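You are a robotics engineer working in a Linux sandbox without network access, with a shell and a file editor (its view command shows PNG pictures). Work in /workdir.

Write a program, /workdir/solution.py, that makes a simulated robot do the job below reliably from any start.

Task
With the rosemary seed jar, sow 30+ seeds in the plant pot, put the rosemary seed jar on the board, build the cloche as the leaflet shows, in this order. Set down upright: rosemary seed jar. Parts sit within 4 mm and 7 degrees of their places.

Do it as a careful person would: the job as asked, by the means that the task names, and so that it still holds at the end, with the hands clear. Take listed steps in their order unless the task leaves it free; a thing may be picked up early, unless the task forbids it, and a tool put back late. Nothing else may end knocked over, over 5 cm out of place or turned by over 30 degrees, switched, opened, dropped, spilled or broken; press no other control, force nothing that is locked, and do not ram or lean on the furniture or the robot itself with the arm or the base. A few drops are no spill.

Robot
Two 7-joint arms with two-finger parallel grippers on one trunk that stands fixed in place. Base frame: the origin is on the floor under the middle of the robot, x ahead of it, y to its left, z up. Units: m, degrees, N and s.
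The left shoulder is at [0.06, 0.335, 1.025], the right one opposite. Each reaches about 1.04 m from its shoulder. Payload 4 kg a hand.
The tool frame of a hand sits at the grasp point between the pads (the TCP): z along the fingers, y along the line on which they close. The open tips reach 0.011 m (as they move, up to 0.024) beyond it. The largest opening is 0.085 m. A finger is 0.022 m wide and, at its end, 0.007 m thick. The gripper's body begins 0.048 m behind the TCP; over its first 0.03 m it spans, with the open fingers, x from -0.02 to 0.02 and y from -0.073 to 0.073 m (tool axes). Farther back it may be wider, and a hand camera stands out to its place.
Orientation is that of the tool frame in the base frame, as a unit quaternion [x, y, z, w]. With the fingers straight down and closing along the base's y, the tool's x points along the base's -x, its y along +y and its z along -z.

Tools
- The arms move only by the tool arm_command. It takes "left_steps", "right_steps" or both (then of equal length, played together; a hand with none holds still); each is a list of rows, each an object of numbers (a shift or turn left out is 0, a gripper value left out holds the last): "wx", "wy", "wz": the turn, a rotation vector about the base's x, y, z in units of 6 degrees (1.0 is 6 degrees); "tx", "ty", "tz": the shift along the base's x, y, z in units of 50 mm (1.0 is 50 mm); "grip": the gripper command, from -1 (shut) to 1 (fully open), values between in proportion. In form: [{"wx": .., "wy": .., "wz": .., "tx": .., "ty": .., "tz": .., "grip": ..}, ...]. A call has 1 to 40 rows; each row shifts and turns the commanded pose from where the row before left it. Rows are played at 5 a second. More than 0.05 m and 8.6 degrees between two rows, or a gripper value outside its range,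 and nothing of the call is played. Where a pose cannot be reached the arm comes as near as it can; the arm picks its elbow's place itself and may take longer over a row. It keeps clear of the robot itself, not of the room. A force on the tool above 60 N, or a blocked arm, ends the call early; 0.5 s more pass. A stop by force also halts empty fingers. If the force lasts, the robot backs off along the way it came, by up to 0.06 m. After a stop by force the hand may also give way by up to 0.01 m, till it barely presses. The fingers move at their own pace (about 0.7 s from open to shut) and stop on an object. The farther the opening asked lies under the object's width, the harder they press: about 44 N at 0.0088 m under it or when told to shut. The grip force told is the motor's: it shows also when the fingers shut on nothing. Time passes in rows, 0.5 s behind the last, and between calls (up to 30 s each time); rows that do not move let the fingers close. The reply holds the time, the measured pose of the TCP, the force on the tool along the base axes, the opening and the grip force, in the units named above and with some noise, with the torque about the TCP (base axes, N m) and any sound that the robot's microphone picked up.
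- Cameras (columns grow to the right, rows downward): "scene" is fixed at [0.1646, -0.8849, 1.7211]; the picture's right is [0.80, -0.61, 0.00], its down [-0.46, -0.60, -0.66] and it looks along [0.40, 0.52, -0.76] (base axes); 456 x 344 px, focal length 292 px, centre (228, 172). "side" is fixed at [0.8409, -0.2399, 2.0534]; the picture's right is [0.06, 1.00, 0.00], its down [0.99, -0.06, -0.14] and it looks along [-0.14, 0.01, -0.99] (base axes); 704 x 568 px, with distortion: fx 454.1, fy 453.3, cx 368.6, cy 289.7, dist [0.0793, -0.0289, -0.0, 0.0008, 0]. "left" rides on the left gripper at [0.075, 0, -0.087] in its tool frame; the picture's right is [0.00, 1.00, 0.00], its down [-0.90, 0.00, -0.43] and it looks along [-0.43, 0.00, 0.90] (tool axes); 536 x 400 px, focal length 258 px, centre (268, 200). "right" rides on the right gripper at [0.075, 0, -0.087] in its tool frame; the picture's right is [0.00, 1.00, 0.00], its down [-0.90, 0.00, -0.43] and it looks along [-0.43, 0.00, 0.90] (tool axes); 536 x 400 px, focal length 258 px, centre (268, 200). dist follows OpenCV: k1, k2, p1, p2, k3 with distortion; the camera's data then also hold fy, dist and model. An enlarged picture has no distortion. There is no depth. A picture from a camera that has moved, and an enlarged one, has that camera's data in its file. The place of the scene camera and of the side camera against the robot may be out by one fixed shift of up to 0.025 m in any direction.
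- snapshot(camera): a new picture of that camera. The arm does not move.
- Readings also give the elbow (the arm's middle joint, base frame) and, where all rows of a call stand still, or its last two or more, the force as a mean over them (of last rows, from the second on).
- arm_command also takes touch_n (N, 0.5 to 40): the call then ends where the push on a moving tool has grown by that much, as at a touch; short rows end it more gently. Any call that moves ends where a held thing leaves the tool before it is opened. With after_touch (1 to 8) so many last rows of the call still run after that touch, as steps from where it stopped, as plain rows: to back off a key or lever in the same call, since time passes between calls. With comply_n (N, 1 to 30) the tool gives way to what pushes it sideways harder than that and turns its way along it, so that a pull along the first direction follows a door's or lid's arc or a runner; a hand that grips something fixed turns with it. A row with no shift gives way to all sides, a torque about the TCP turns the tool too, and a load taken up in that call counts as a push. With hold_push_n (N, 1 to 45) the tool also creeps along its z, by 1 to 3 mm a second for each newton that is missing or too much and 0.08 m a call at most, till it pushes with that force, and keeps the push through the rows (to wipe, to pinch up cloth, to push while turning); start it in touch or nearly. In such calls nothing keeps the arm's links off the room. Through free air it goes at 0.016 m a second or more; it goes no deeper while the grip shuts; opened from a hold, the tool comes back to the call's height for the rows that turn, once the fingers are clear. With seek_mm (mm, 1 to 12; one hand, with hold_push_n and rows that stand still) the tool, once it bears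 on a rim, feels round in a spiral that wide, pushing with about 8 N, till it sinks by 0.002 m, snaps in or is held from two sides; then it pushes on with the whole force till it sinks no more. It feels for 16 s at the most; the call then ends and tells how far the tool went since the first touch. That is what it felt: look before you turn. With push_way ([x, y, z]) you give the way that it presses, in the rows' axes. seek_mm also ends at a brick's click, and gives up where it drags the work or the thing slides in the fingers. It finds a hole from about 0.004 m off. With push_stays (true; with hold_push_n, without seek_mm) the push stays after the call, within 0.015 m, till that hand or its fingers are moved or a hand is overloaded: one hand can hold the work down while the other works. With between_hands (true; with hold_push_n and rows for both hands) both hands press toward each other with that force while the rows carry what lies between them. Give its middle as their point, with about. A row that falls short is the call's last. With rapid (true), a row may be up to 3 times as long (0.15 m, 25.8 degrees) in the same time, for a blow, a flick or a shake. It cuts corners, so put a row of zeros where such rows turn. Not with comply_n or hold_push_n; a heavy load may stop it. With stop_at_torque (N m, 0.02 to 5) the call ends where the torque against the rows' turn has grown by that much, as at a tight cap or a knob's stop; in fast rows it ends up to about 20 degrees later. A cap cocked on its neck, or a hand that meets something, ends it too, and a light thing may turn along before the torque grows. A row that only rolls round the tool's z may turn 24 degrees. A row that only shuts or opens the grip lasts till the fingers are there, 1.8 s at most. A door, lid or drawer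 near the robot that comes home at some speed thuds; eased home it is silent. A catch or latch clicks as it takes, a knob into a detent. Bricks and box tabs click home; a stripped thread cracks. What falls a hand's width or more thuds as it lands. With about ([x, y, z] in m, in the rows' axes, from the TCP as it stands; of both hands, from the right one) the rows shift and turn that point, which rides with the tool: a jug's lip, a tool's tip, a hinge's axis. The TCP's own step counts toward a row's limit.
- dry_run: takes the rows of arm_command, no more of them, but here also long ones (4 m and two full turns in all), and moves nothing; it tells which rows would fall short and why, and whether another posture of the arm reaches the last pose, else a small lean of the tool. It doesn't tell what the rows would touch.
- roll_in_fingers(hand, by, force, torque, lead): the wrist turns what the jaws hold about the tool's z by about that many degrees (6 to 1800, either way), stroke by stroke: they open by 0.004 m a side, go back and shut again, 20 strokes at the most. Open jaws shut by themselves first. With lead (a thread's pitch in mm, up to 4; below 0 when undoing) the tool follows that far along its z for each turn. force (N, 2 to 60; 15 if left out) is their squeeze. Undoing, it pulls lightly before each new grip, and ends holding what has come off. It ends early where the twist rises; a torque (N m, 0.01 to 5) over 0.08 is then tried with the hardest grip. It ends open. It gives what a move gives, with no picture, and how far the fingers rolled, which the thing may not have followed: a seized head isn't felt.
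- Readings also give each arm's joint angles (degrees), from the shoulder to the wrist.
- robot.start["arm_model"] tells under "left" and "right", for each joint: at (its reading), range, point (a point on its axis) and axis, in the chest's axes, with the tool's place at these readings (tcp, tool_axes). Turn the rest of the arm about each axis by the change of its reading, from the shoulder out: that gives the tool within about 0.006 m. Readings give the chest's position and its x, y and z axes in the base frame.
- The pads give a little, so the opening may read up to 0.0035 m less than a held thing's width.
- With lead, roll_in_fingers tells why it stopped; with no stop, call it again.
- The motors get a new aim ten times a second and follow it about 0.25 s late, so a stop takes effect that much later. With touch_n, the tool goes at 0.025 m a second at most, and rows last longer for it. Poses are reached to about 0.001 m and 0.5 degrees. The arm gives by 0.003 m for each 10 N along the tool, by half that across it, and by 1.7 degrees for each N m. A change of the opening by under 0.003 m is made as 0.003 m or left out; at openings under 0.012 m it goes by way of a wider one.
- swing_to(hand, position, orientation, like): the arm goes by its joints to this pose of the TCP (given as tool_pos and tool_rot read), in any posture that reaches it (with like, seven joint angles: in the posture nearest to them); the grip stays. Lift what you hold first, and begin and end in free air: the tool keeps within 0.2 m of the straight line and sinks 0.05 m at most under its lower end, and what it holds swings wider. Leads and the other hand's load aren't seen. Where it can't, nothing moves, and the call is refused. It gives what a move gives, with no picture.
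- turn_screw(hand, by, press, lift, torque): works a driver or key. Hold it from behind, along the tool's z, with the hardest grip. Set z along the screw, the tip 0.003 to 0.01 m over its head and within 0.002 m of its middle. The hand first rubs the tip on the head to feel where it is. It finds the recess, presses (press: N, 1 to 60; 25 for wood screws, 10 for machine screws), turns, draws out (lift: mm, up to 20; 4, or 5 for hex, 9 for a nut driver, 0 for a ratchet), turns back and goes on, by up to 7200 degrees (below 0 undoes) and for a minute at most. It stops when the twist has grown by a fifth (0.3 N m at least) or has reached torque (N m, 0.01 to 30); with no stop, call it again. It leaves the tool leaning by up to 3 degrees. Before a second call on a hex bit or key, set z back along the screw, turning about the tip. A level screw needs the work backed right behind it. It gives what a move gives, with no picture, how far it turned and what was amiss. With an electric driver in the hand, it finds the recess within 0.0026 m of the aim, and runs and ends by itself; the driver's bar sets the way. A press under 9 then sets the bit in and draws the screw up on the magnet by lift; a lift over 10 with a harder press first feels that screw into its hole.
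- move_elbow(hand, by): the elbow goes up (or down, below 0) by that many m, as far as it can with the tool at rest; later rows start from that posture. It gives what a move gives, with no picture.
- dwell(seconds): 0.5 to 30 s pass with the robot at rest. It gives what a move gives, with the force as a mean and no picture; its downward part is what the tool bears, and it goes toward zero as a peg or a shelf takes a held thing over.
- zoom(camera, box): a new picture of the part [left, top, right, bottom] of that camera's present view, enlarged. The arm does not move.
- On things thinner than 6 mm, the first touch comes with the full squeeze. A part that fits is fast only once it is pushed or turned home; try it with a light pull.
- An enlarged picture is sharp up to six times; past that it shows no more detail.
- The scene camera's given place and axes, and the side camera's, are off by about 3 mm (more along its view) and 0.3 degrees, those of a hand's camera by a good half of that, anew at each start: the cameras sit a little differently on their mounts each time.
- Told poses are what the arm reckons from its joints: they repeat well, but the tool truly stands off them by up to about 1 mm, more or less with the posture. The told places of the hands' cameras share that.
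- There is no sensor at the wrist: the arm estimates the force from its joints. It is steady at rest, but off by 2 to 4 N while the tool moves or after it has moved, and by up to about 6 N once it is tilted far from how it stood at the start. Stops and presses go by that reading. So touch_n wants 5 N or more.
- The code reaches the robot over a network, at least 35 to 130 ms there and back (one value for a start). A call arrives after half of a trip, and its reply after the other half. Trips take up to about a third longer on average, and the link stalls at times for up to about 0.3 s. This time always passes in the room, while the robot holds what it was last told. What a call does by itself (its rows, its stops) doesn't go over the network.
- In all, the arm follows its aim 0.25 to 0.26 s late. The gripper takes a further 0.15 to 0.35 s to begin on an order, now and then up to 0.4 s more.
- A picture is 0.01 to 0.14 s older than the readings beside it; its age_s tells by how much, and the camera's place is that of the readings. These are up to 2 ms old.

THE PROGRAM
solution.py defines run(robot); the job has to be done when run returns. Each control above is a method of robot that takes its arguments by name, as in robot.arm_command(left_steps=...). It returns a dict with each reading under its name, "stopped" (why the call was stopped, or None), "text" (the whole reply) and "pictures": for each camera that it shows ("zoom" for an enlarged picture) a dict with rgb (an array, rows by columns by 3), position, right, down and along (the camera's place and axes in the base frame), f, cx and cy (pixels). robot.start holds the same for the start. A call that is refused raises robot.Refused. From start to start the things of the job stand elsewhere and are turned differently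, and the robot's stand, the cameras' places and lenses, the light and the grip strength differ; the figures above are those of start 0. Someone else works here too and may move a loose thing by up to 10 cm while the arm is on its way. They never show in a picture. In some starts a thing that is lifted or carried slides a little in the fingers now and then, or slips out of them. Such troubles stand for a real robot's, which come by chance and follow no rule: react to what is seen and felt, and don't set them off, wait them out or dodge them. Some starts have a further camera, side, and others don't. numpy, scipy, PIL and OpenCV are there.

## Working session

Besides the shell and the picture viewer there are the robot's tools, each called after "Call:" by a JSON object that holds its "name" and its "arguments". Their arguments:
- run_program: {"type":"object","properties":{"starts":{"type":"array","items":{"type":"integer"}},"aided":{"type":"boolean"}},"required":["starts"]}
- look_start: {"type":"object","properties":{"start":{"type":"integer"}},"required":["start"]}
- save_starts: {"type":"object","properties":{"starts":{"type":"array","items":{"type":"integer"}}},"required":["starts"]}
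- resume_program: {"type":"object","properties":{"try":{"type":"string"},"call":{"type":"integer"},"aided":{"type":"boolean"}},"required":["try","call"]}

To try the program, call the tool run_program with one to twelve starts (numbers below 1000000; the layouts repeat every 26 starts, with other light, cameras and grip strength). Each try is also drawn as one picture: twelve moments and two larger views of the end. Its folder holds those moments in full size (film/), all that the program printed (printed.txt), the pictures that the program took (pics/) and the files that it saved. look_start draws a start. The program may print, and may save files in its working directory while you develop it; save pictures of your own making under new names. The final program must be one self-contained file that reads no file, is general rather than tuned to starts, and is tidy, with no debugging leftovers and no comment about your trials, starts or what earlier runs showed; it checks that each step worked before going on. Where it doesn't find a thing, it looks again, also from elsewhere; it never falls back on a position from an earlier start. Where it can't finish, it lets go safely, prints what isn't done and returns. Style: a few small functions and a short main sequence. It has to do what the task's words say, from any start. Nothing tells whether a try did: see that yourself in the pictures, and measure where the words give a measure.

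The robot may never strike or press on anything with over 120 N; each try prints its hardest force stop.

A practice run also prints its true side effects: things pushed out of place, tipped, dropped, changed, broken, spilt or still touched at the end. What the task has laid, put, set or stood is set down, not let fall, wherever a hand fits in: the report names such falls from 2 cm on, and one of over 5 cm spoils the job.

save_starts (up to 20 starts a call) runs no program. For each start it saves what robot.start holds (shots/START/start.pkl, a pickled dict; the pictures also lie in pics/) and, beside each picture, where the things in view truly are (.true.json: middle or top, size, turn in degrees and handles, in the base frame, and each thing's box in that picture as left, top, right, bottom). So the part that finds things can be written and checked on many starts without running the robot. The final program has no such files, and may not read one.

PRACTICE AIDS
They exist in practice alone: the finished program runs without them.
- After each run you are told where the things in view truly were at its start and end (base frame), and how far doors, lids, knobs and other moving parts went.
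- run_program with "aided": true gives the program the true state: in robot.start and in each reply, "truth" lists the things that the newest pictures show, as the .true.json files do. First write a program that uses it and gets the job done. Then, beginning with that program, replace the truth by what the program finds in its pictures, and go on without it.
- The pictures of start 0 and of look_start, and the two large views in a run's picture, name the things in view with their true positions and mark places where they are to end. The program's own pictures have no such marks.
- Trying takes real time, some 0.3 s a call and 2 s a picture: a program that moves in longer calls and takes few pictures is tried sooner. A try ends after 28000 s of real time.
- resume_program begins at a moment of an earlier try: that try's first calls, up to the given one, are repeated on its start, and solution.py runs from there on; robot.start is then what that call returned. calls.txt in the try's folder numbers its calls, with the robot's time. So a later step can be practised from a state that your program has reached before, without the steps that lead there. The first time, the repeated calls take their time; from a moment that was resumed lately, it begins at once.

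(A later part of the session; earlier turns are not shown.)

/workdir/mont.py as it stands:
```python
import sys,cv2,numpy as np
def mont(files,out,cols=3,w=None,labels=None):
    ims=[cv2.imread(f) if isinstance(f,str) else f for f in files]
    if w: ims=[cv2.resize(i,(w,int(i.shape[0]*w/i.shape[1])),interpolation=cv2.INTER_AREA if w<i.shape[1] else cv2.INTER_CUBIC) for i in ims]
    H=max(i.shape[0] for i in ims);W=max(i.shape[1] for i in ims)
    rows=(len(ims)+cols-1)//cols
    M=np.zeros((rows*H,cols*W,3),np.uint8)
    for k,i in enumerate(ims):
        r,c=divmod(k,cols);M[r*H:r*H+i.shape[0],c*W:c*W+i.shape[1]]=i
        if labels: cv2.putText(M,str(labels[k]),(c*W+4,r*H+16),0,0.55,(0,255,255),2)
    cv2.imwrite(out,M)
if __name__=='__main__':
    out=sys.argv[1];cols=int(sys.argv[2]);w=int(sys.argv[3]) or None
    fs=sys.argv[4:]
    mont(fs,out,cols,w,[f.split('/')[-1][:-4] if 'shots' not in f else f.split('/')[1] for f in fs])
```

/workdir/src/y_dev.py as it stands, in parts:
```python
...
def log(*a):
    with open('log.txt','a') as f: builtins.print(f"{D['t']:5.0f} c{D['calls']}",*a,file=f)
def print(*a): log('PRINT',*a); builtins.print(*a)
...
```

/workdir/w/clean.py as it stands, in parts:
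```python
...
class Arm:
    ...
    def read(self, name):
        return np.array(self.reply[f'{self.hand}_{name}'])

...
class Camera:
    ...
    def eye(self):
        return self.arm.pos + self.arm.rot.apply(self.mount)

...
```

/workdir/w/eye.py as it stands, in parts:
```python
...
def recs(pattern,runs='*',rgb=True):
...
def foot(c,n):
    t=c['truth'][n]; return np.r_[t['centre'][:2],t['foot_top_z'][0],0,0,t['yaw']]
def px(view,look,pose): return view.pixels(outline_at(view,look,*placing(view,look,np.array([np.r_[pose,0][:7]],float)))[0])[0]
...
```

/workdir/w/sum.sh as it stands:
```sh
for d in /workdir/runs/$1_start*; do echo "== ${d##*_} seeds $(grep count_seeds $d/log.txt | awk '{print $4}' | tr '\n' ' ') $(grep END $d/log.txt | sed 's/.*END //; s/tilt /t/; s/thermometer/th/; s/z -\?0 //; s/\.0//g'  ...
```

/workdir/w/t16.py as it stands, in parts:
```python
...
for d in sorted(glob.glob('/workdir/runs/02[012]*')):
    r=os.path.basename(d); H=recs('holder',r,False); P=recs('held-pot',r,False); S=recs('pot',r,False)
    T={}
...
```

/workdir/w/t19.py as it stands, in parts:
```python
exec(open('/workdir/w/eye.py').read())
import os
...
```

View /workdir/runs/026_start63/film.png

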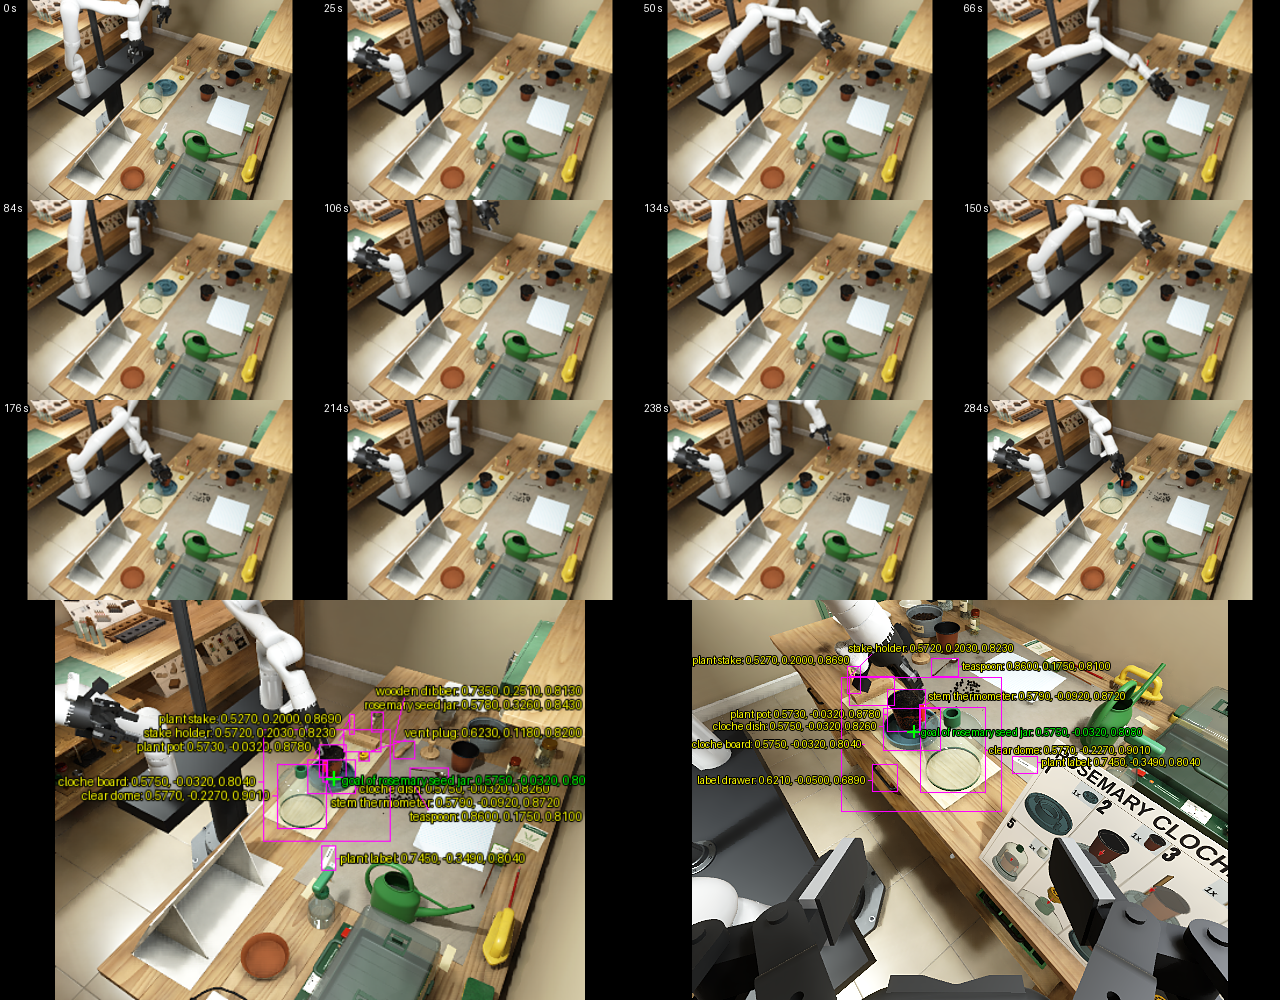

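```bash
cd /workdir && cat > w/t20.py <<'E'
exec(open('/workdir/w/eye.py').read())
import os,re
for d in sorted(glob.glob('/workdir/runs/02[0124-9]*')):
    r=os.path.basename(d); H=[c for c in recs('held-pot',r,False) if 'pot' in c['truth']]
    if not H: continue
    L=open(d+'/log.txt').read().split('\n'); i=[k for k,l in enumerate(L) if 'held-pot' in l]
    ws=[l.split('w ')[-1] for l in L if 'held-pot' in l]
    st=[re.sub(r'.*in row (\d+).* w ([\d.]+) (.*)',r'row\1 w\2 \3',l).replace('[]','') for l in L[i[0]-2:i[-1]-1] if 'stop:' in l]
    hs=[round(1000*(c['tcp'][2]-c['truth']['pot']['foot_top_z'][0])) for c in H]
    if st or max(hs)>42 or r[:3]>'023': print(r[:3],r[9:],hs,'t',[c['truth']['pot']['tilt'] for c in H],ws[0],ws[-2:][0],st)
E
python w/t20.py | cut -c1-200
```

```text
020 26 [40, 40, 42, 39] t [0, 0, 1, 0] 77.2 77.2 ['row13 w0.0772 ']
020 27 [42, 42, 42, 42, 41] t [0, 0, 0, 0, 0] 77.3 77.3 ['row1 w0.0851 ', 'row3 w0.0773 ', 'row12 w0.0773 ']
020 28 [38, 39, 39, 34] t [0, 0, 0, 1] 77.2 77.2 ['row1 w0.0852 ', 'row13 w0.0768 ']
020 29 [35, 42, 39, 48] t [0, 4, 1, 12] 76.0 76.0 ['row9 w0.076 ']
020 30 [38, 47, 47, 42, 39] t [0, 3, 3, 0, 0] 77.2 77.2 ['row12 w0.0776 ']
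020 31 [37, 37, 51, 46, 41] t [0, 0, 5, 1, 0] 76.7 77.0 ["row3 w0.0767 ['stops so far: 1']", "row13 w0.077 ['stops so far: 1']"]
020 32 [38, 40, 39, 37] t [0, 1, 1, 0] 77.2 77.2 ['row13 w0.0772 ']
020 33 [39, 46, 43, 41] t [0, 2, 0, 0] 77.3 77.7 []
020 34 [39, 39, 39, 39] t [0, 1, 1, 0] 76.0 76.0 ['row13 w0.076 ']
020 35 [41, 44, 40, 36] t [4, 6, 1, 0] 76.9 77.2 ['row14 w0.0772 ']
020 37 [40, 40, 39, 35] t [0, 1, 0, 0] 77.2 77.2 ['row13 w0.0772 ']
021 39 [38, 38, 39, 33] t [0, 0, 0, 0] 77.2 77.2 ['row14 w0.0772 ']
021 40 [39, 64, 64, 64, 64] t [0, 0, 0, 0, 0] 77.5 78.7 ['row1 w0.0833 ']
021 41 [40, 40, 40, 39] t [0, 0, 0, 0] 77.2 77.2 ['row13 w0.0772 ']
021 42 [39, 40, 39, 34] t [0, 1, 0, 0] 77.2 77.2 ['row13 w0.0772 ']
021 43 [39, 39, 40, 37] t [0, 1, 1, 0] 77.1 77.1 ['row12 w0.0771 ']
021 44 [42, 44, 43, 39] t [1, 0, 1, 0] 77.5 77.5 ['row1 w0.0775 ']
021 45 [39, 39, 39, 34] t [0, 1, 1, 0] 77.2 77.2 ['row14 w0.0776 ']
021 46 [40, 40, 40, 35] t [0, 0, 0, 0] 77.2 77.2 ['row13 w0.0772 ']
021 47 [43, 47, 48, 46, 40] t [3, 5, 4, 2, 0] 77.5 77.5 ['row1 w0.0775 ']
021 49 [40, 40, 40, 35] t [0, 1, 1, 0] 77.2 76.7 ['row13 w0.0772 ']
022 38 [40, 40, 40, 37] t [0, 1, 1, 0] 76.8 76.8 ['row13 w0.0768 ']
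022 44 [49, 49, 49, 53, 54, 49] t [0, 0, 0, 1, 2, 0] 76.8 77.5 ['row2 w0.0768 ']
022 46 [38, 38, 39, 32] t [0, 1, 1, 0] 77.2 77.2 ['row13 w0.0772 ']
022 47 [41, 46, 41, 41, 35] t [2, 5, 0, 0, 0] 77.5 77.5 ['row1 w0.0775 ']
022 49 [40, 40, 41, 36] t [0, 1, 1, 0] 77.2 77.2 ['row13 w0.0767 ']
022 50 [40, 40, 39, 38] t [0, 0, 0, 0] 77.2 76.9 ['row12 w0.0769 ']
022 51 [38, 39, 39, 34] t [0, 1, 1, 0] 77.2 77.2 ['row14 w0.0775 ']
022 52 [40, 40, 39, 35] t [0, 0, 0, 0] 77.2 77.2 ['row13 w0.0772 ']
022 53 [40, 40, 41, 37] t [0, 0, 1, 0] 76.8 76.8 ['row13 w0.0768 ']
022 54 [39, 40, 39, 34] t [0, 0, 0, 1] 77.3 77.3 ['row13 w0.0773 ']
022 55 [43, 46, 45, 46, 39] t [0, 1, 0, 0, 0] 78.0 77.7 ['row1 w0.0853 ', 'row1 w0.0809 ']
024 44 [39, 39, 39, 37] t [0, 0, 0, 0] 76.2 76.2 []
024 47 [39, 39, 39, 37] t [0, 0, 1, 0] 75.6 75.6 ['row13 w0.076 ']
024 49 [38, 39, 39, 35] t [0, 1, 1, 0] 75.6 75.6 []
024 56 [42, 50, 46, 40] t [1, 5, 2, 0] 75.2 75.2 ['row1 w0.0752 ']
024 57 [38, 40, 39, 35] t [0, 1, 0, 0] 75.5 75.5 ['row14 w0.0752 ']
024 58 [40, 48, 44, 42] t [0, 4, 1, 0] 75.9 75.9 ['row13 w0.0759 ']
024 59 [40, 48, 48, 44] t [0, 1, 1, 0] 75.7 76.4 []
024 60 [39, 39, 39, 38] t [0, 0, 1, 0] 75.9 75.5 ['row12 w0.0759 ']
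024 61 [39, 40, 39, 37] t [0, 0, 0, 0] 75.7 75.7 ['row13 w0.0751 ']
024 62 [40, 40, 41, 37] t [0, 1, 1, 0] 75.9 75.6 ['row14 w0.0756 ']
024 63 [39, 44, 41, 40] t [0, 3, 0, 0] 75.6 75.6 ['row13 w0.0756 ']
024 64 [40, 44, 42, 41] t [0, 2, 0, 0] 76.4 76.4 ['row13 w0.0764 ']
025 49 [39, 40, 40, 38] t [0, 1, 1, 0] 75.6 75.6 ['row13 w0.0756 ']
025 57 [41, 39, 39, 35] t [0, 1, 1, 0] 75.5 75.5 ['row13 w0.0752 ']
025 63 [38, 44, 41, 38] t [0, 4, 0, 0] 75.6 75.6 ['row13 w0.0756 ']
025 65 [38, 39, 39, 38] t [0, 1, 1, 0] 75.6 75.6 ['row13 w0.0756 ']
025 66 [40, 40, 41, 39] t [0, 1, 1, 0] 74.3 73.9 ['row13 w0.0743 ']
025 67 [40, 42, 41, 38] t [0, 1, 1, 0] 75.9 75.9 ['row13 w0.0755 ']
026 38 [41, 42, 42, 40] t [0, 1, 1, 0] 76.0 75.6 ['row13 w0.076 ']
026 53 [35, 37, 36, 36, 32] t [0, 1, 1, 0, 0] 75.2 75.2 ['row1 w0.0752 ']
026 56 [43, 45, 50, 48, 42] t [1, 2, 5, 2, 0] 75.2 75.6 ['row1 w0.0752 ']
026 57 [39, 40, 40, 36] t [0, 0, 0, 0] 75.5 75.5 []
026 63 [58, 58, 43, 58, 59, 54, 49] t [3, 3, 1, 6, 7, 4, 0] 74.1 74.9 ["row3 w0.073 ['heard: crack']", 'row15 w0.0737 ']
026 64 [39, 39, 39, 35] t [0, 0, 0, 0] 75.7 75.7 ['row13 w0.0757 ']
```

```bash
cd /workdir && ls && cat build.sh && cat src/a_base.py src/b_arm.py
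```

```text
build.sh
lib0.py
meas.py
mont.py
pics
runs
shots
show.sh
solution.py
src
start0
t.py
tools_list.py
w
cd /workdir; cat src/a_base.py src/b_arm.py src/c_eyes.py src/d_paths.py src/e_steps.py > w/clean.py
if [ "$1" = clean ]; then cp w/clean.py solution.py; else cat w/clean.py src/y_dev.py > solution.py; fi
python -c "import ast;ast.parse(open('solution.py').read())"; wc -l w/clean.py
"""Sow rosemary from its jar, put the jar on the board and build the cloche."""
import itertools
from collections import namedtuple
from contextlib import suppress

import cv2
import numpy as np
from scipy.ndimage import gaussian_filter, map_coordinates
from scipy.spatial.transform import Rotation as Rot

X, Y, Z = np.eye(3)
MAT, BOARD, JAR_ALOFT, HIGH = 0.803, 0.808, 1.012, 1.16
SOCKET_RADIUS, SOCKET_TOP, DISH_FLOOR, POT_SEAT, PLUG_SEAT = 0.0585, 0.031, 0.007, 0.027, 0.174
RODS, ROD_LENGTH, ROD_OFFSET, HOLDER_FLOOR, HOLDER_TOP = ('stake', 'thermometer'), 0.115, 0.0452, 0.004, 0.029
SEEDS_WANTED, SEED_AREA = 30, 0.8e-6

# Each thing as a stack of upright cylinders: radius and top above its foot.
SHAPES = {
    'dish': [(0.084, 0.022), (0.044, 0.037)],
    'pot': [(0.051, 0.085)],
    'jar': [(0.020, 0.086)],
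    'dome': [(0.076, 0.125), (0.062, 0.148), (0.042, 0.160), (0.020, 0.186)],
    'plug': [(0.019, 0.025)],
    'stake': [(0.012, 0.115)],
    'thermometer': [(0.010, 0.115)],
}

# How each thing is held: the point of its axis `height` above its foot lies on the pads, `reach` beyond the TCP.
# The fingers come at `opening`, are told to go to `squeeze` and have lost the thing under `empty`.
Grip = namedtuple('Grip', 'height reach leans roll opening squeeze empty standoff')
GRIPS = {
    'jar': Grip(0.048, 0.0, (70,), 180, 0.085, 0.034, 0.036, 0.09),
    'pot': Grip(0.0366, 0.004, (70,), 180, 0.085, 0.0745, 0.068, 0.11),
    'stake': Grip(0.114, 0.0115, (20, 35), 0, 0.035, 0.0, 0.0015, 0.07),
    'thermometer': Grip(0.114, 0.0115, (20, 35, 50), 0, 0.035, 0.0, 0.008, 0.07),
    'dome': Grip(0.176, 0.011, (20, 32, 45), 0, 0.070, 0.028, 0.033, 0.07),
    'plug': Grip(0.023, 0.015, (15, 28, 40), 0, 0.050, 0.028, 0.033, 0.08),
}
FINGERTIP = (0.007, 0, 0.023)

# What each thing goes into or onto, and how high above that one's foot its own foot ends.
SEATS = {'jar': ('board', 0.0), 'pot': ('dish', POT_SEAT), 'stake': ('dish', DISH_FLOOR),
         'thermometer': ('dish', DISH_FLOOR), 'dome': ('dish', DISH_FLOOR), 'plug': ('dome', PLUG_SEAT)}


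class Setback(Exception):
    """Something slipped, was shifted or was in the way; the step may be tried again."""


class Trouble(Exception):
    """A step cannot be done."""


def heading(yaw):
    return np.array([np.cos(np.radians(yaw)), np.sin(np.radians(yaw)), 0.0])


def bearing(way):
    return np.degrees(np.arctan2(way[..., 1], way[..., 0]))


def at_height(p, z):
    return np.array([p[0], p[1], z])


def apart(a, b):
    return float(np.hypot(a[0] - b[0], a[1] - b[1]))


def attitude(yaw, lean, roll=0.0):
    """Fingers `lean` degrees ahead of straight down; roll 0 has the camera below, 180 on top."""
    return Rot.from_euler('ZYZ', [yaw, 180 - lean, roll], degrees=True)


# ---------------------------------------------------------------- the arms

# A held thing, with its foot and its axis in the tool frame.
Load = namedtuple('Load', 'name foot axis')


def hand_balls(opening):
    """The hand as balls in its tool frame: x, y, z and radius."""
    pad, tip, knuckle = opening / 2 + 0.004, 0.024 - 1.8 * opening ** 2, 0.047 + 0.13 * opening
    finger = [(0.007, pad, tip - 0.005, 0.006), (-0.007, pad, tip - 0.005, 0.006), (0, pad, tip - 0.022, 0.011),
              (0, pad + 0.001, tip - 0.04, 0.016), (0, 0.030 + 0.33 * opening, -0.050, 0.020),
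              (0, knuckle, -0.080, 0.020), (0.060, 0.022, -0.156, 0.028)]
    body = [(0.082, 0, -0.100, 0.024), (-0.038, 0, -0.104, 0.025), (0, 0, -0.072, 0.025), (0, 0, -0.115, 0.040)]
    wrist = [(0, 0, z, 0.046) for z in np.arange(-0.15, -0.32, -0.04)]
    return np.vstack([finger, np.array(finger) * [1, -1, 1, 1], body, wrist])


class Arm:
    """One arm: its readings, its moves, what it holds and a model of its joints."""

    def __init__(self, robot, hand):
        self.robot, self.hand, self.reply = robot, hand, robot.start
        self.side = 1 if hand == 'left' else -1
        model = robot.start['arm_model'][hand]
        axes, chest = np.array(robot.start['chest axes']), np.array(robot.start['chest position'])
        self.zero, self.limits = np.radians(model['at']), np.radians(model['range'])
        self.points = np.vstack([model['point'], model['tcp']]) @ axes + chest
        self.axes = np.array(model['axis']) @ axes
        self.axes /= np.linalg.norm(self.axes, axis=1, keepdims=True)
        self.tool = Rot.from_matrix((np.array(model['tool_axes']) @ axes).T).as_matrix()
        self.aim = self.pos, self.rot
        self.camera, self.load, self.taken_as = Camera(self), None, None

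    def read(self, name):
        return np.array(self.reply[f'{self.hand}_{name}'])

    @property
    def pos(self):
        return self.read('tool_pos')

    @property
    def rot(self):
        return Rot.from_quat(self.read('tool_rot'))

    @property
    def joints(self):
        return np.radians(self.read('joint angles'))

    @property
    def foot(self):
        """Where the foot of the held thing is."""
        return self.pos + self.rot.apply(self.load.foot)

    def hold(self, name, foot, axis):
        self.load = Load(name, *self.rot.inv().apply([foot - self.pos, axis]))

    def chain(self, q):
        """Joint points with the TCP, joint axes and tool rotation, for many postures at once."""
        turn, shift = np.tile(np.eye(3), (len(q), 1, 1)), np.zeros((len(q), 3))
        points, axes = [], []
        for i in range(7):
            points.append(turn @ self.points[i] + shift)
            axes.append(turn @ self.axes[i])
            turn = turn @ Rot.from_rotvec(np.outer(q[:, i] - self.zero[i], self.axes[i])).as_matrix()
            shift = points[-1] - turn @ self.points[i]
        points.append(turn @ self.points[7] + shift)
        return np.stack(points, 1), np.stack(axes, 1), turn @ self.tool

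    def solve(self, q, pos, rot, rounds):
        """Least joint motion from q toward the poses; gives the postures and how far they miss."""
        for _ in range(rounds):
            points, axes, tool = self.chain(q)
            twist = Rot.from_matrix(rot.as_matrix() @ tool.transpose(0, 2, 1)).as_rotvec()
            miss = np.hstack([pos - points[:, 7], twist])
            jac = np.concatenate([np.cross(axes, points[:, 7:] - points[:, :7]), axes], 2)
            step = (jac @ np.linalg.solve(jac.transpose(0, 2, 1) @ jac + 2e-4 * np.eye(6), miss[..., None]))[..., 0]
            step /= np.maximum(1, np.abs(step).max(1, keepdims=True) / 0.4)
            q = np.clip(q + step, *self.limits.T)
        return q, np.linalg.norm(miss * [1, 1, 1, 0.2, 0.2, 0.2], axis=1)

    def balls(self, q, hand):
        """Centres and radii of balls that cover the hand and the arm."""
        points, _, tool = self.chain(q)
        forearm = points[:, 3:4] + np.linspace(0, 1, 7)[:, None] * (points[:, 5:6] - points[:, 3:4])
        centres = np.hstack([points[:, 7:] + hand[:, :3] @ tool.transpose(0, 2, 1), forearm])
        return centres, np.r_[hand[:, 3], [0.06] * 7]

    def send(self, rows, **options):
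        """Plays rows; after a stop the robot aims at where the tool is, and so does this arm."""
        for first in range(0, len(rows), 40):
            self.reply = self.robot.arm_command(**{self.hand + '_steps': rows[first:first + 40]}, **options)
            if self.reply['stopped']:
                self.aim = self.pos, self.rot
                break
        return self.reply['stopped']

    def follow(self, poses, step=0.03, turn=6.0, **options):
        """Straight lines through the poses; gives the reason if the call was stopped."""
        rows = []
        for pos, rot in poses:
            shift, twist = pos - self.aim[0], (rot * self.aim[1].inv()).as_rotvec(degrees=True)
            count = int(max(1, np.ceil(np.linalg.norm(shift) / step), np.ceil(np.linalg.norm(twist) / turn)))
            values = np.r_[shift / 0.05, twist / 6] / count
            rows += [dict(zip(('tx', 'ty', 'tz', 'wx', 'wy', 'wz'), values.tolist()))] * count
            self.aim = pos, rot
        return self.send(rows, **options)

    def move(self, pos, rot=None, **options):
        return self.follow([(pos, self.aim[1] if rot is None else rot)], **options)

    def shift(self, by, **options):
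        return self.move(self.aim[0] + by, **options)

    def grip(self, opening):
        self.send([{'grip': float(np.clip(opening / 0.0425 - 1, -1, 1))}])

    def wait(self, seconds):
        self.reply = self.robot.dwell(seconds=seconds)

    def swing(self, pos, rot, posture):
        self.reply = self.robot.swing_to(hand=self.hand, position=pos.tolist(), orientation=rot.as_quat().tolist(),
                                         like=np.degrees(posture).tolist())
        self.aim = self.pos, self.rot


# ---------------------------------------------------------------- choosing a way

Leg = namedtuple('Leg', 'paths cylinders opening')


def clearance(centres, radii, cylinders):
    """Each ball's gap to the nearest of the cylinders (x, y, radius, top) or to the table."""
    sideways = np.linalg.norm(centres[..., None, :2] - cylinders[:, :2], axis=-1) - cylinders[:, 2]
    above = centres[..., None, 2] - cylinders[:, 3]
    gaps = np.hypot(np.maximum(sideways, 0), np.maximum(above, 0)).min(-1)
    return np.minimum(gaps, centres[..., 2] - BOARD + 0.02) - radii


def posture_costs(arm, q, miss, leg):
    """Costs for lack of room, of joint travel, of bend in elbow and wrist, and of reach; 10 is too much."""
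    def lack(value, wanted):
        return 10 * np.maximum(0, 1 - value / wanted) ** 3
    spare = np.degrees(np.minimum(q - arm.limits[:, 0], arm.limits[:, 1] - q)).min(1)
    gaps = clearance(*arm.balls(q, hand_balls(leg.opening)), leg.cylinders)
    return np.array([(0.7 * lack(gaps, 0.03) + lack(gaps, 0.006)).sum(1), lack(spare, 30), 2 * lack(np.degrees(q[:, 3]), 55),
                     0.6 * lack(np.degrees(np.abs(q[:, 5])), 40), (miss / 0.003) ** 2])


def path_cost(arm, q, paths, leg):
    """Plays equally long paths from the postures q; gives the cost of each and the last postures."""
    points, _, tool = arm.chain(q)
    pos, rot, costs = points[:, 7], Rot.from_matrix(tool), []
    for poses in zip(*paths):
        shift = np.array([p for p, _ in poses]) - pos
        twist = (Rot.concatenate([r for _, r in poses]) * rot.inv()).as_rotvec()
        count = int(1 + max(np.abs(shift).max() / 0.04, np.abs(twist).max() / 0.2))
        for _ in range(count):
            pos, rot = pos + shift / count, Rot.from_rotvec(twist / count) * rot
            q, miss = arm.solve(q, pos, rot, 3)
            costs.append(posture_costs(arm, q, miss, leg))
    return (np.max(costs, 0) + np.mean(costs, 0)).sum(0), q


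def first_postures(arm, pos, rot):
    """Distinct elbow-up postures that reach a pose."""
    toward = bearing(pos - 0.31 * rot.apply(Z) - arm.points[1])
    seeds = np.radians([(swivel - toward, 25, swivel, 90, a, b, c) for swivel in (-35, 0, 35)
                        for a in (-110, 0, 110) for b in (-60, 60) for c in (-140, -30, 60, 150)])
    q, miss = arm.solve(seeds, pos, rot, 30)
    kept = []
    for posture in q[(miss < 0.001) & (arm.chain(q)[0][:, 3, 2] > 1.2)]:
        if all(np.abs(posture - other).max() > 0.5 for other in kept):
            kept.append(posture)
    return kept


def best_way(arm, legs, swing):
    """Cheapest path of the first leg that also leaves a way through the later legs.

    A leg has alternative paths, the cylinders to keep clear of and the fingers' opening.
    Gives the cost, the posture to begin in and the path.
    """
    starts = [(q, path) for path in legs[0].paths for q in (first_postures(arm, *path[0]) if swing else [arm.joints])]
    if not starts:
        return np.inf, None, None
    q, origin = np.array([posture for posture, _ in starts]), np.arange(len(starts))
    on_the_way = [posture_costs(arm, q + share * (arm.joints - q), 0 * origin, legs[0])[0] for share in np.arange(0, 1, 0.1)]
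    effort = 0.05 * np.abs(q - arm.joints).max(1) + swing * np.max(on_the_way, 0)
    cost, q = path_cost(arm, q, [path for _, path in starts], legs[0])
    cost += effort
    for leg in legs[1:]:
        kept = np.argsort(cost)[:20]
        repeated = np.repeat(kept, len(leg.paths))
        more, q = path_cost(arm, q[repeated], leg.paths * len(kept), leg)
        cost, origin = cost[repeated] + more, origin[repeated]
    best = np.argmin(cost)
    return (cost[best], *starts[origin[best]])
```

```bash
cd /workdir && cat src/c_eyes.py
```

```text
# ---------------------------------------------------------------- what things look like

def ring(radius, height, count=32, arc=180, thick=0.0):
    """Outline points of a level circle as rows of place, tangent and the radius of the wire."""
    a = np.radians(arc) * ((np.arange(count) + 0.5) / count * 2 - 1)
    cos, sin, one = np.cos(a), np.sin(a), np.ones(count)
    return np.c_[radius * cos, radius * sin, height * one, -sin, cos, 0 * one, thick * one]


def line(start, end, count=8, thick=0.0):
    way, share = np.subtract(end, start), (np.arange(count) + 0.5) / count
    return np.c_[start + np.outer(share, way), np.tile(way / np.linalg.norm(way), (count, 1)), thick * np.ones(count)]


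def flanks(low, high, radii, count=8):
    """The two sides of an upright cylinder or cone."""
    return np.vstack([line(low * Z, high * Z, count, side * np.linspace(*radii, count)) for side in (1, -1)])


def frame(half_x, half_y, height, counts):
    corners = [(x * half_x, y * half_y, height) for x, y in ((1, -1), (1, 1), (-1, 1), (-1, -1), (1, -1))]
    return np.vstack([line(a, b, count) for a, b, count in zip(corners, corners[1:], 2 * counts)])


def shifted(parts, by):
    return np.vstack(parts) + np.r_[by, 0, 0, 0, 0]


def mirrored(start, end, count, by):
    return np.vstack([line(start, end, count), line(np.multiply(start, by), np.multiply(end, by), count)])


# Outline points, patches (colour and points), the weight of each, and whether the look's x turns to the camera.
# Each row of `least` is enough to accept it: a share of the outline and of the first patch, which glare may wash out.
Look = namedtuple('Look', 'outline patches weights least round')


def look_of(least, outline, patches=(), is_round=True):
    return Look(np.vstack(outline), [(colour, points[:, :3]) for colour, _, points in patches],
                np.array([1] + [weight for _, weight, _ in patches]), np.atleast_2d(least), is_round)


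def tinted(colour, weight, inside, outside):
    return [(colour, weight, np.vstack(inside)), (colour, -weight, outside)]


PADS = [mirrored(start, end, count, (1, -1, 1)) for start, end, count in (
    ((0.011, 0.0441, 0.0082), (0.011, 0.0494, 0.0082), 6), ((0.011, 0.0441, -0.0255), (0.011, 0.0494, -0.0255), 6),
    ((0.011, 0.0442, -0.024), (0.011, 0.0442, 0.008), 10), ((0.011, 0.0493, -0.024), (0.011, 0.0493, 0.008), 10),
    ((0.006, 0.0429, 0.0118), (-0.007, 0.0429, 0.0118), 10), ((-0.0108, 0.0429, -0.024), (-0.0108, 0.0429, 0.006), 16))]
ROUND_SOCKET = [ring(0.008, 0, 24), ring(0.0044, 0, 16)]
SLOT = [frame(0.0077, 0.012, 0, (8, 6)), frame(0.0022, 0.0068, 0, (8, 4))]
POT_RIM = [ring(0.0476, 0.0819, 64, thick=0.002)], tinted('dark', 0.7, ring(0.0476, 0.082), ring(0.0508, 0.083))
DISH_RIM = np.vstack([ring(0.0837, 0.0219, 48), ring(0.0789, 0.0219, 48)])
LOOKS = {
    'pads': look_of(0.3, PADS, is_round=False),
    'board': look_of(0.3, [frame(0.28, 0.1, 0, (20, 48))], is_round=False),
    'dish': look_of([(0.42, 0.3), (0.54, 0)], [DISH_RIM, ring(0.0837, 0, 12, 70)],
                    tinted('blue', 0.3, ring(0.072, 0.015, 16), ring(0.105, 0.01, 12))),
    'dish under glass': look_of(0.25, [DISH_RIM[np.abs(DISH_RIM[:, 0]) < 0.045]]),
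    'sockets': look_of(0.3, [shifted(ROUND_SOCKET, (SOCKET_RADIUS, 0, SOCKET_TOP)),
                             shifted(SLOT, (-SOCKET_RADIUS, 0, SOCKET_TOP))], is_round=False),
    'stake hole': look_of(0.3, [frame(0.0028, 0.0067, 0, (8, 4))], is_round=False),
    'thermometer hole': look_of(0.4, [ring(0.0034, 0, 16)]),
    'stake socket': look_of(0.3, SLOT, is_round=False),
    'thermometer socket': look_of(0.3, ROUND_SOCKET + [flanks(-0.02, 0, (0.008, 0.008), 4)]),
    'pot': look_of((0.45, 0.6), POT_RIM[0],
                   [('soil', 0.5, np.vstack([ring(0.012, 0.075, 8), ring(0.025, 0.075, 16)]))] + POT_RIM[1], is_round=False),
    'jar': look_of([(0.4, 0.5), (0.58, 0)],
                   [ring(0.0152, 0.070, 40, thick=0.0017), ring(0.0152, 0.070, 24, thick=-0.0017),
                    flanks(0.004, 0.056, (0.0201, 0.0201))],
                   tinted('green', 0.3, ring(0.0152, 0.071, 16), ring(0.024, 0.071, 8))),
    'dome': look_of([(0.35, 0.3), (0.5, 0)],
                    [ring(0.0189, 0.186), ring(0.0132, 0.186, 24), flanks(0.16, 0.184, (0.0188, 0.0188), 6),
                     ring(0.0733, 0.0027, 24, thick=0.0017), ring(0.0733, 0.0027, 24, thick=-0.0017)],
                    tinted('green', 0.3, [ring(0.016, 0.186, 12), ring(0.018, 0.176, 6, 50)], ring(0.035, 0.18, 12))),
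    'plug': look_of([(0.35, 0.3), (0.56, 0)],
                    [ring(0.0177, 0.025), flanks(0.014, 0.024, (0.0188, 0.0188), 4), ring(0.0188, 0.0128, 12, 60)],
                    tinted('yellow', 0.3, [ring(0.015, 0.025, 12), ring(0.018, 0.019, 6, 50)], ring(0.034, 0.02, 12))),
    'holder': look_of(0.35, [frame(0.0198, 0.07, 0.029, (24, 12)), shifted([ring(0.0034, 0.029, 10)], ROD_OFFSET * Y),
                             shifted([frame(0.0028, 0.0067, 0.029, (4, 2))], -ROD_OFFSET * Y)], is_round=False),
    'stake': look_of(0.38, [frame(0.0015, 0.009, 0.115, (8, 4))] + [
        mirrored((0.0015, y, 0.085), (0.0015, y, 0.113), 4, (-1, 1, 1)) for y in (0.009, -0.009)], is_round=False),
    'thermometer': look_of([(0.46, 0.5), (0.6, 0)], [ring(0.0058, 0.115, 20), flanks(0.095, 0.114, (0.0068, 0.0068))],
                           tinted('red', 0.3, [ring(0.004, 0.115, 4), ring(0.0068, 0.111, 6, 60)], ring(0.012, 0.115, 12))),
    'held pot': look_of(0.5, *POT_RIM, is_round=False),
    'held stake': look_of(0.45, [mirrored((0.0015, 0.006, 0.0005), (0.0015, 0.006, 0.025), 10, (-1, 1, 1)),
                                 line((-0.0012, 0.006, 0), (0.0012, 0.006, 0), 10)],
                          tinted('tan', 0.3, line((0, 0.006, 0.0004), (0, 0.006, 0.004)),
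                                 line((0, 0.006, -0.0004), (0, 0.006, -0.004))), is_round=False),
    'held thermometer': look_of(0.3, [mirrored((0, 0.0007, 0.0002), (0, 0.0024, 0.004), 10, (1, -1, 1)),
                                      flanks(0.005, 0.064, (0.0025, 0.0025), 12), ring(0.0006, 0.0003, 4, 60),
                                      ring(0.0069, 0.0719, 12, 60), flanks(0.074, 0.09, (0.0069, 0.0069), 4)]),
}
LOOKS.update({'held ' + name: LOOKS[name]._replace(least=np.array([[0.28]])) for name in ('jar', 'dome', 'plug')})

# Hue with its tolerance in degrees, and the saturation that counts in full.
COLOURS = {'blue': (200, 35, 0.2), 'green': (150, 55, 0.22), 'yellow': (51, 22, 0.5), 'red': (2, 14, 0.45),
           'tan': (35, 20, 0.5)}


# ---------------------------------------------------------------- pictures

def ramp(value, low, high):
    return np.clip((value - low) / (high - low), 0, 1)


class View:
    """A picture with its camera, and its maps of edges and colours."""

    def __init__(self, picture, eye, turn=Rot.identity()):
        self.rgb, self.eye, self.f = picture['rgb'].astype(np.float32), eye, picture['f']
        self.axes = turn.apply([picture['right'], picture['down'], picture['along']])
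        self.centre = np.array([picture['cx'], picture['cy']]) - 0.5
        self.maps = {}

    def local(self, points):
        return (points - self.eye) @ self.axes.T

    def pixels(self, local):
        return self.centre + self.f * local[..., :2] / np.maximum(local[..., 2:], 0.01)

    def edges(self):
        """Edge direction as a doubled angle; its length is near 1 on the crest of any clear edge."""
        smooth = cv2.GaussianBlur(np.sqrt(self.rgb), (0, 0), 1.0)
        dx, dy = (cv2.Scharr(smooth, -1, *order) / 32 for order in ((1, 0), (0, 1)))
        xx, yy, xy = (dx * dx).sum(2), (dy * dy).sum(2), (dx * dy).sum(2)
        floor = 0.02 + 3 * np.percentile(xx + yy, 30)
        return ((xx - yy + 2j * xy) / (cv2.dilate(xx + yy, np.ones((3, 3))) + floor)).astype(np.complex64)

    def soil(self):
        """Where the picture is dark and crumbly."""
        grey = np.sqrt(self.rgb).mean(2)
        crumbs = np.abs(gaussian_filter(grey, 1.5) - gaussian_filter(grey, 4))
        return ramp(gaussian_filter(crumbs, 4), 0.1, 0.2) * ramp(gaussian_filter(grey, 4), 9, 7.5)

    def redness(self):
        return self.rgb[..., 0] - self.rgb[..., 1]

    def grey(self):
        return self.rgb.mean(2)

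    def dark(self):
        """Where the picture is dark but for thin glints."""
        return ramp(cv2.morphologyEx(self.grey(), cv2.MORPH_OPEN, np.ones((11, 11))), 80, 50)

    def colour(self, name):
        hue, saturation, value = cv2.split(cv2.cvtColor(cv2.blur(self.rgb, (3, 3)) / 255, cv2.COLOR_RGB2HSV))
        wanted, tolerance, full = COLOURS[name]
        return (ramp(np.abs((hue - wanted + 180) % 360 - 180), tolerance, tolerance / 2)
                * ramp(saturation, 0.6 * full, full) * ramp(value, 0.04, 0.1))

    def layer(self, name, blur):
        if (name, blur) not in self.maps:
            if blur:
                made = gaussian_filter(self.layer(name, 0), blur) * (np.sqrt(1 + blur) if name == 'edges' else 1)
            else:
                made = self.colour(name) if name in COLOURS else getattr(self, name)()
            self.maps[name, blur] = made
        return self.maps[name, blur]

    def sample(self, name, local, blur=0):
        at = self.pixels(local)
        return map_coordinates(self.layer(name, blur), [at[..., 1], at[..., 0]], order=int(blur < 2))


def turns(poses):
    """The rotations of poses, each given as foot, tilt as a level rotation vector, yaw, and squash along x."""
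    return (Rot.from_rotvec(poses[..., 3:6] * [1, 1, 0], degrees=True)
            * Rot.from_rotvec(poses[..., 3:6] * Z, degrees=True))


def placing(view, look, poses):
    """For each pose, the look's axes and its foot in the camera's frame."""
    if look.round:
        poses = np.c_[poses[:, :5], bearing(view.eye - poses[:, :3]), poses[:, 6]]
    axes = view.axes @ turns(poses).as_matrix() * (1 - poses[:, None, 6:] * X)
    return axes.transpose(0, 2, 1), view.local(poses[:, None, :3])


def outline_at(view, look, axes, feet):
    """The outline's points in the camera's frame, and their normals in the picture as complex numbers."""
    points, wire = look.outline[:, :3] @ axes + feet, look.outline[:, 6:]
    normals = np.cross(points, look.outline[:, 3:6] @ axes)
    square = (normals ** 2).sum(-1, keepdims=True)
    return (points + normals * wire / np.sqrt(np.maximum(square - wire ** 2, 1e-5)),
            normals[..., 0] + 1j * normals[..., 1] + 1e-12)


def match(view, look, poses, blur=0):
    """For each pose, the share of the outline that lies on edges and of each patch that has its colour."""
    axes, feet = placing(view, look, poses)
    points, normals = outline_at(view, look, axes, feet)
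    shares = [(view.sample('edges', points, blur) * normals.conj() / normals).real]
    shares += [view.sample(colour, spots @ axes + feet, blur) for colour, spots in look.patches]
    return np.column_stack([share.mean(1) for share in shares])


def fit(view, look, pose, reach, gain=0.0):
    """The best pose near a guess, or None where the look isn't there: a grid search, then differential evolution.

    Each row of reach is the largest change of the pose in one way. The guess stays unless it is beaten by `gain`.
    """
    size = np.linalg.norm(look.outline[:, :3], axis=1).max()
    spans, step = np.linalg.norm(reach * np.r_[1, 1, 1, np.radians([size] * 3), size], axis=1), 0.001
    while np.prod(2 * np.ceil(spans / step) + 1) > 20000:
        step *= 1.2
    counts = np.ceil(spans / step)
    tries = np.array(list(itertools.product(*[np.arange(-n, n + 1) / n for n in counts])))
    blur, random = 0.1 * step * view.f / max(0.1, view.local(pose[:3])[2]), np.random.default_rng(0)
    for shrink in 0.85 ** np.arange(30):
        scores = match(view, look, pose + tries @ reach, min(2, int(blur * shrink))) @ look.weights
        order = np.argsort(0.02 * (tries ** 2).sum(1) - scores)
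        elite = tries[order[:80]]
        a, b, c = random.choice(elite, (3, 800))
        tries = np.vstack([elite, a + 0.6 * (b - c) + 0.3 * shrink * random.normal(size=a.shape) / counts]).clip(-1, 1)
    poses = np.array([pose, pose + elite[0] @ reach])
    shares = match(view, look, poses)
    best = np.argmax(shares @ look.weights + (gain, 0))
    return poses[best] if (shares[best, :look.least.shape[1]] >= look.least).all(1).any() else None


def ways(level=0.0, up=0.0, yaw=0.0, tilt=0.0, pivot=0.0, squash=0.0):
    """The reach of a fit along the base's axes; it tilts about a point `pivot` above the foot."""
    sizes = np.array([level, level, up, tilt, tilt, yaw, squash])
    reach = np.diag(sizes)
    reach[3, 1], reach[4, 0] = np.radians(tilt) * pivot, -np.radians(tilt) * pivot
    return reach[sizes > 0]


class Camera:
    """A hand's camera; the pads in its first picture tell where on the hand it really sits."""

    def __init__(self, arm):
        self.arm, self.first, self.to_tool = arm, arm.robot.start['pictures'][arm.hand], arm.rot.inv()
        self.size = np.array(self.first['rgb'].shape[1::-1])
        told = self.to_tool.apply(self.first['position'] - arm.pos)
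        pads = fit(View(self.first, told, self.to_tool), LOOKS['pads'], np.zeros(7), ways(0.006, 0.008))
        self.mount = told if pads is None else told - pads[:3]

    @property
    def eye(self):
        return self.arm.pos + self.arm.rot.apply(self.mount)

    def enlarge(self, low, high):
        reply = self.arm.robot.zoom(camera=self.arm.hand, box=np.r_[low, high].astype(int).tolist())
        return View(reply['pictures']['zoom'], self.eye)

    def whole(self):
        """The whole view, put together from its four quarters enlarged."""
        half = self.size // 2
        rows = [[self.enlarge(half * (x, y), half * (x + 1, y + 1)) for x in (0, 1)] for y in (0, 1)]
        view = rows[0][0]
        view.rgb = np.vstack([np.hstack([tile.rgb for tile in row]) for row in rows])
        return view

    def close_up(self, look, poses):
        """A picture that holds the look at all these poses, and the part of the look that is in view."""
        lens = View(self.first, self.eye, self.arm.rot * self.to_tool)
        points = outline_at(lens, look, *placing(lens, look, poses))[0]
        at = lens.pixels(points)
        inside = ((at[0] > 0) & (at[0] < self.size)).all(1)
        if inside.mean() < 0.3:
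            return None, None
        at = at[:, inside].reshape(-1, 2).clip(0, self.size)
        shares = 1 / 6, lens.f * 0.08 / np.median(points[..., 2]) / self.size[1], *(1.15 * np.ptp(at, axis=0) / self.size)
        box = self.size * min(1, max(shares))
        low = ((at.min(0) + at.max(0) - box) / 2).clip(0, self.size - box)
        return self.enlarge(low, low + box), look._replace(outline=look.outline[inside])

    def measure(self, name, foot, reach, yaw=0.0, axis=Z, squash=0.0, gain=0.0):
        """The pose of a look near a guess, or None where it isn't there."""
        guess = np.r_[foot, Rot.align_vectors([axis], [Z])[0].as_rotvec(degrees=True)[:2], yaw, squash]
        view, look = self.close_up(LOOKS[name], guess + np.vstack([0 * guess, reach, -reach]))
        return view and fit(view, look, guess, reach, gain)
```

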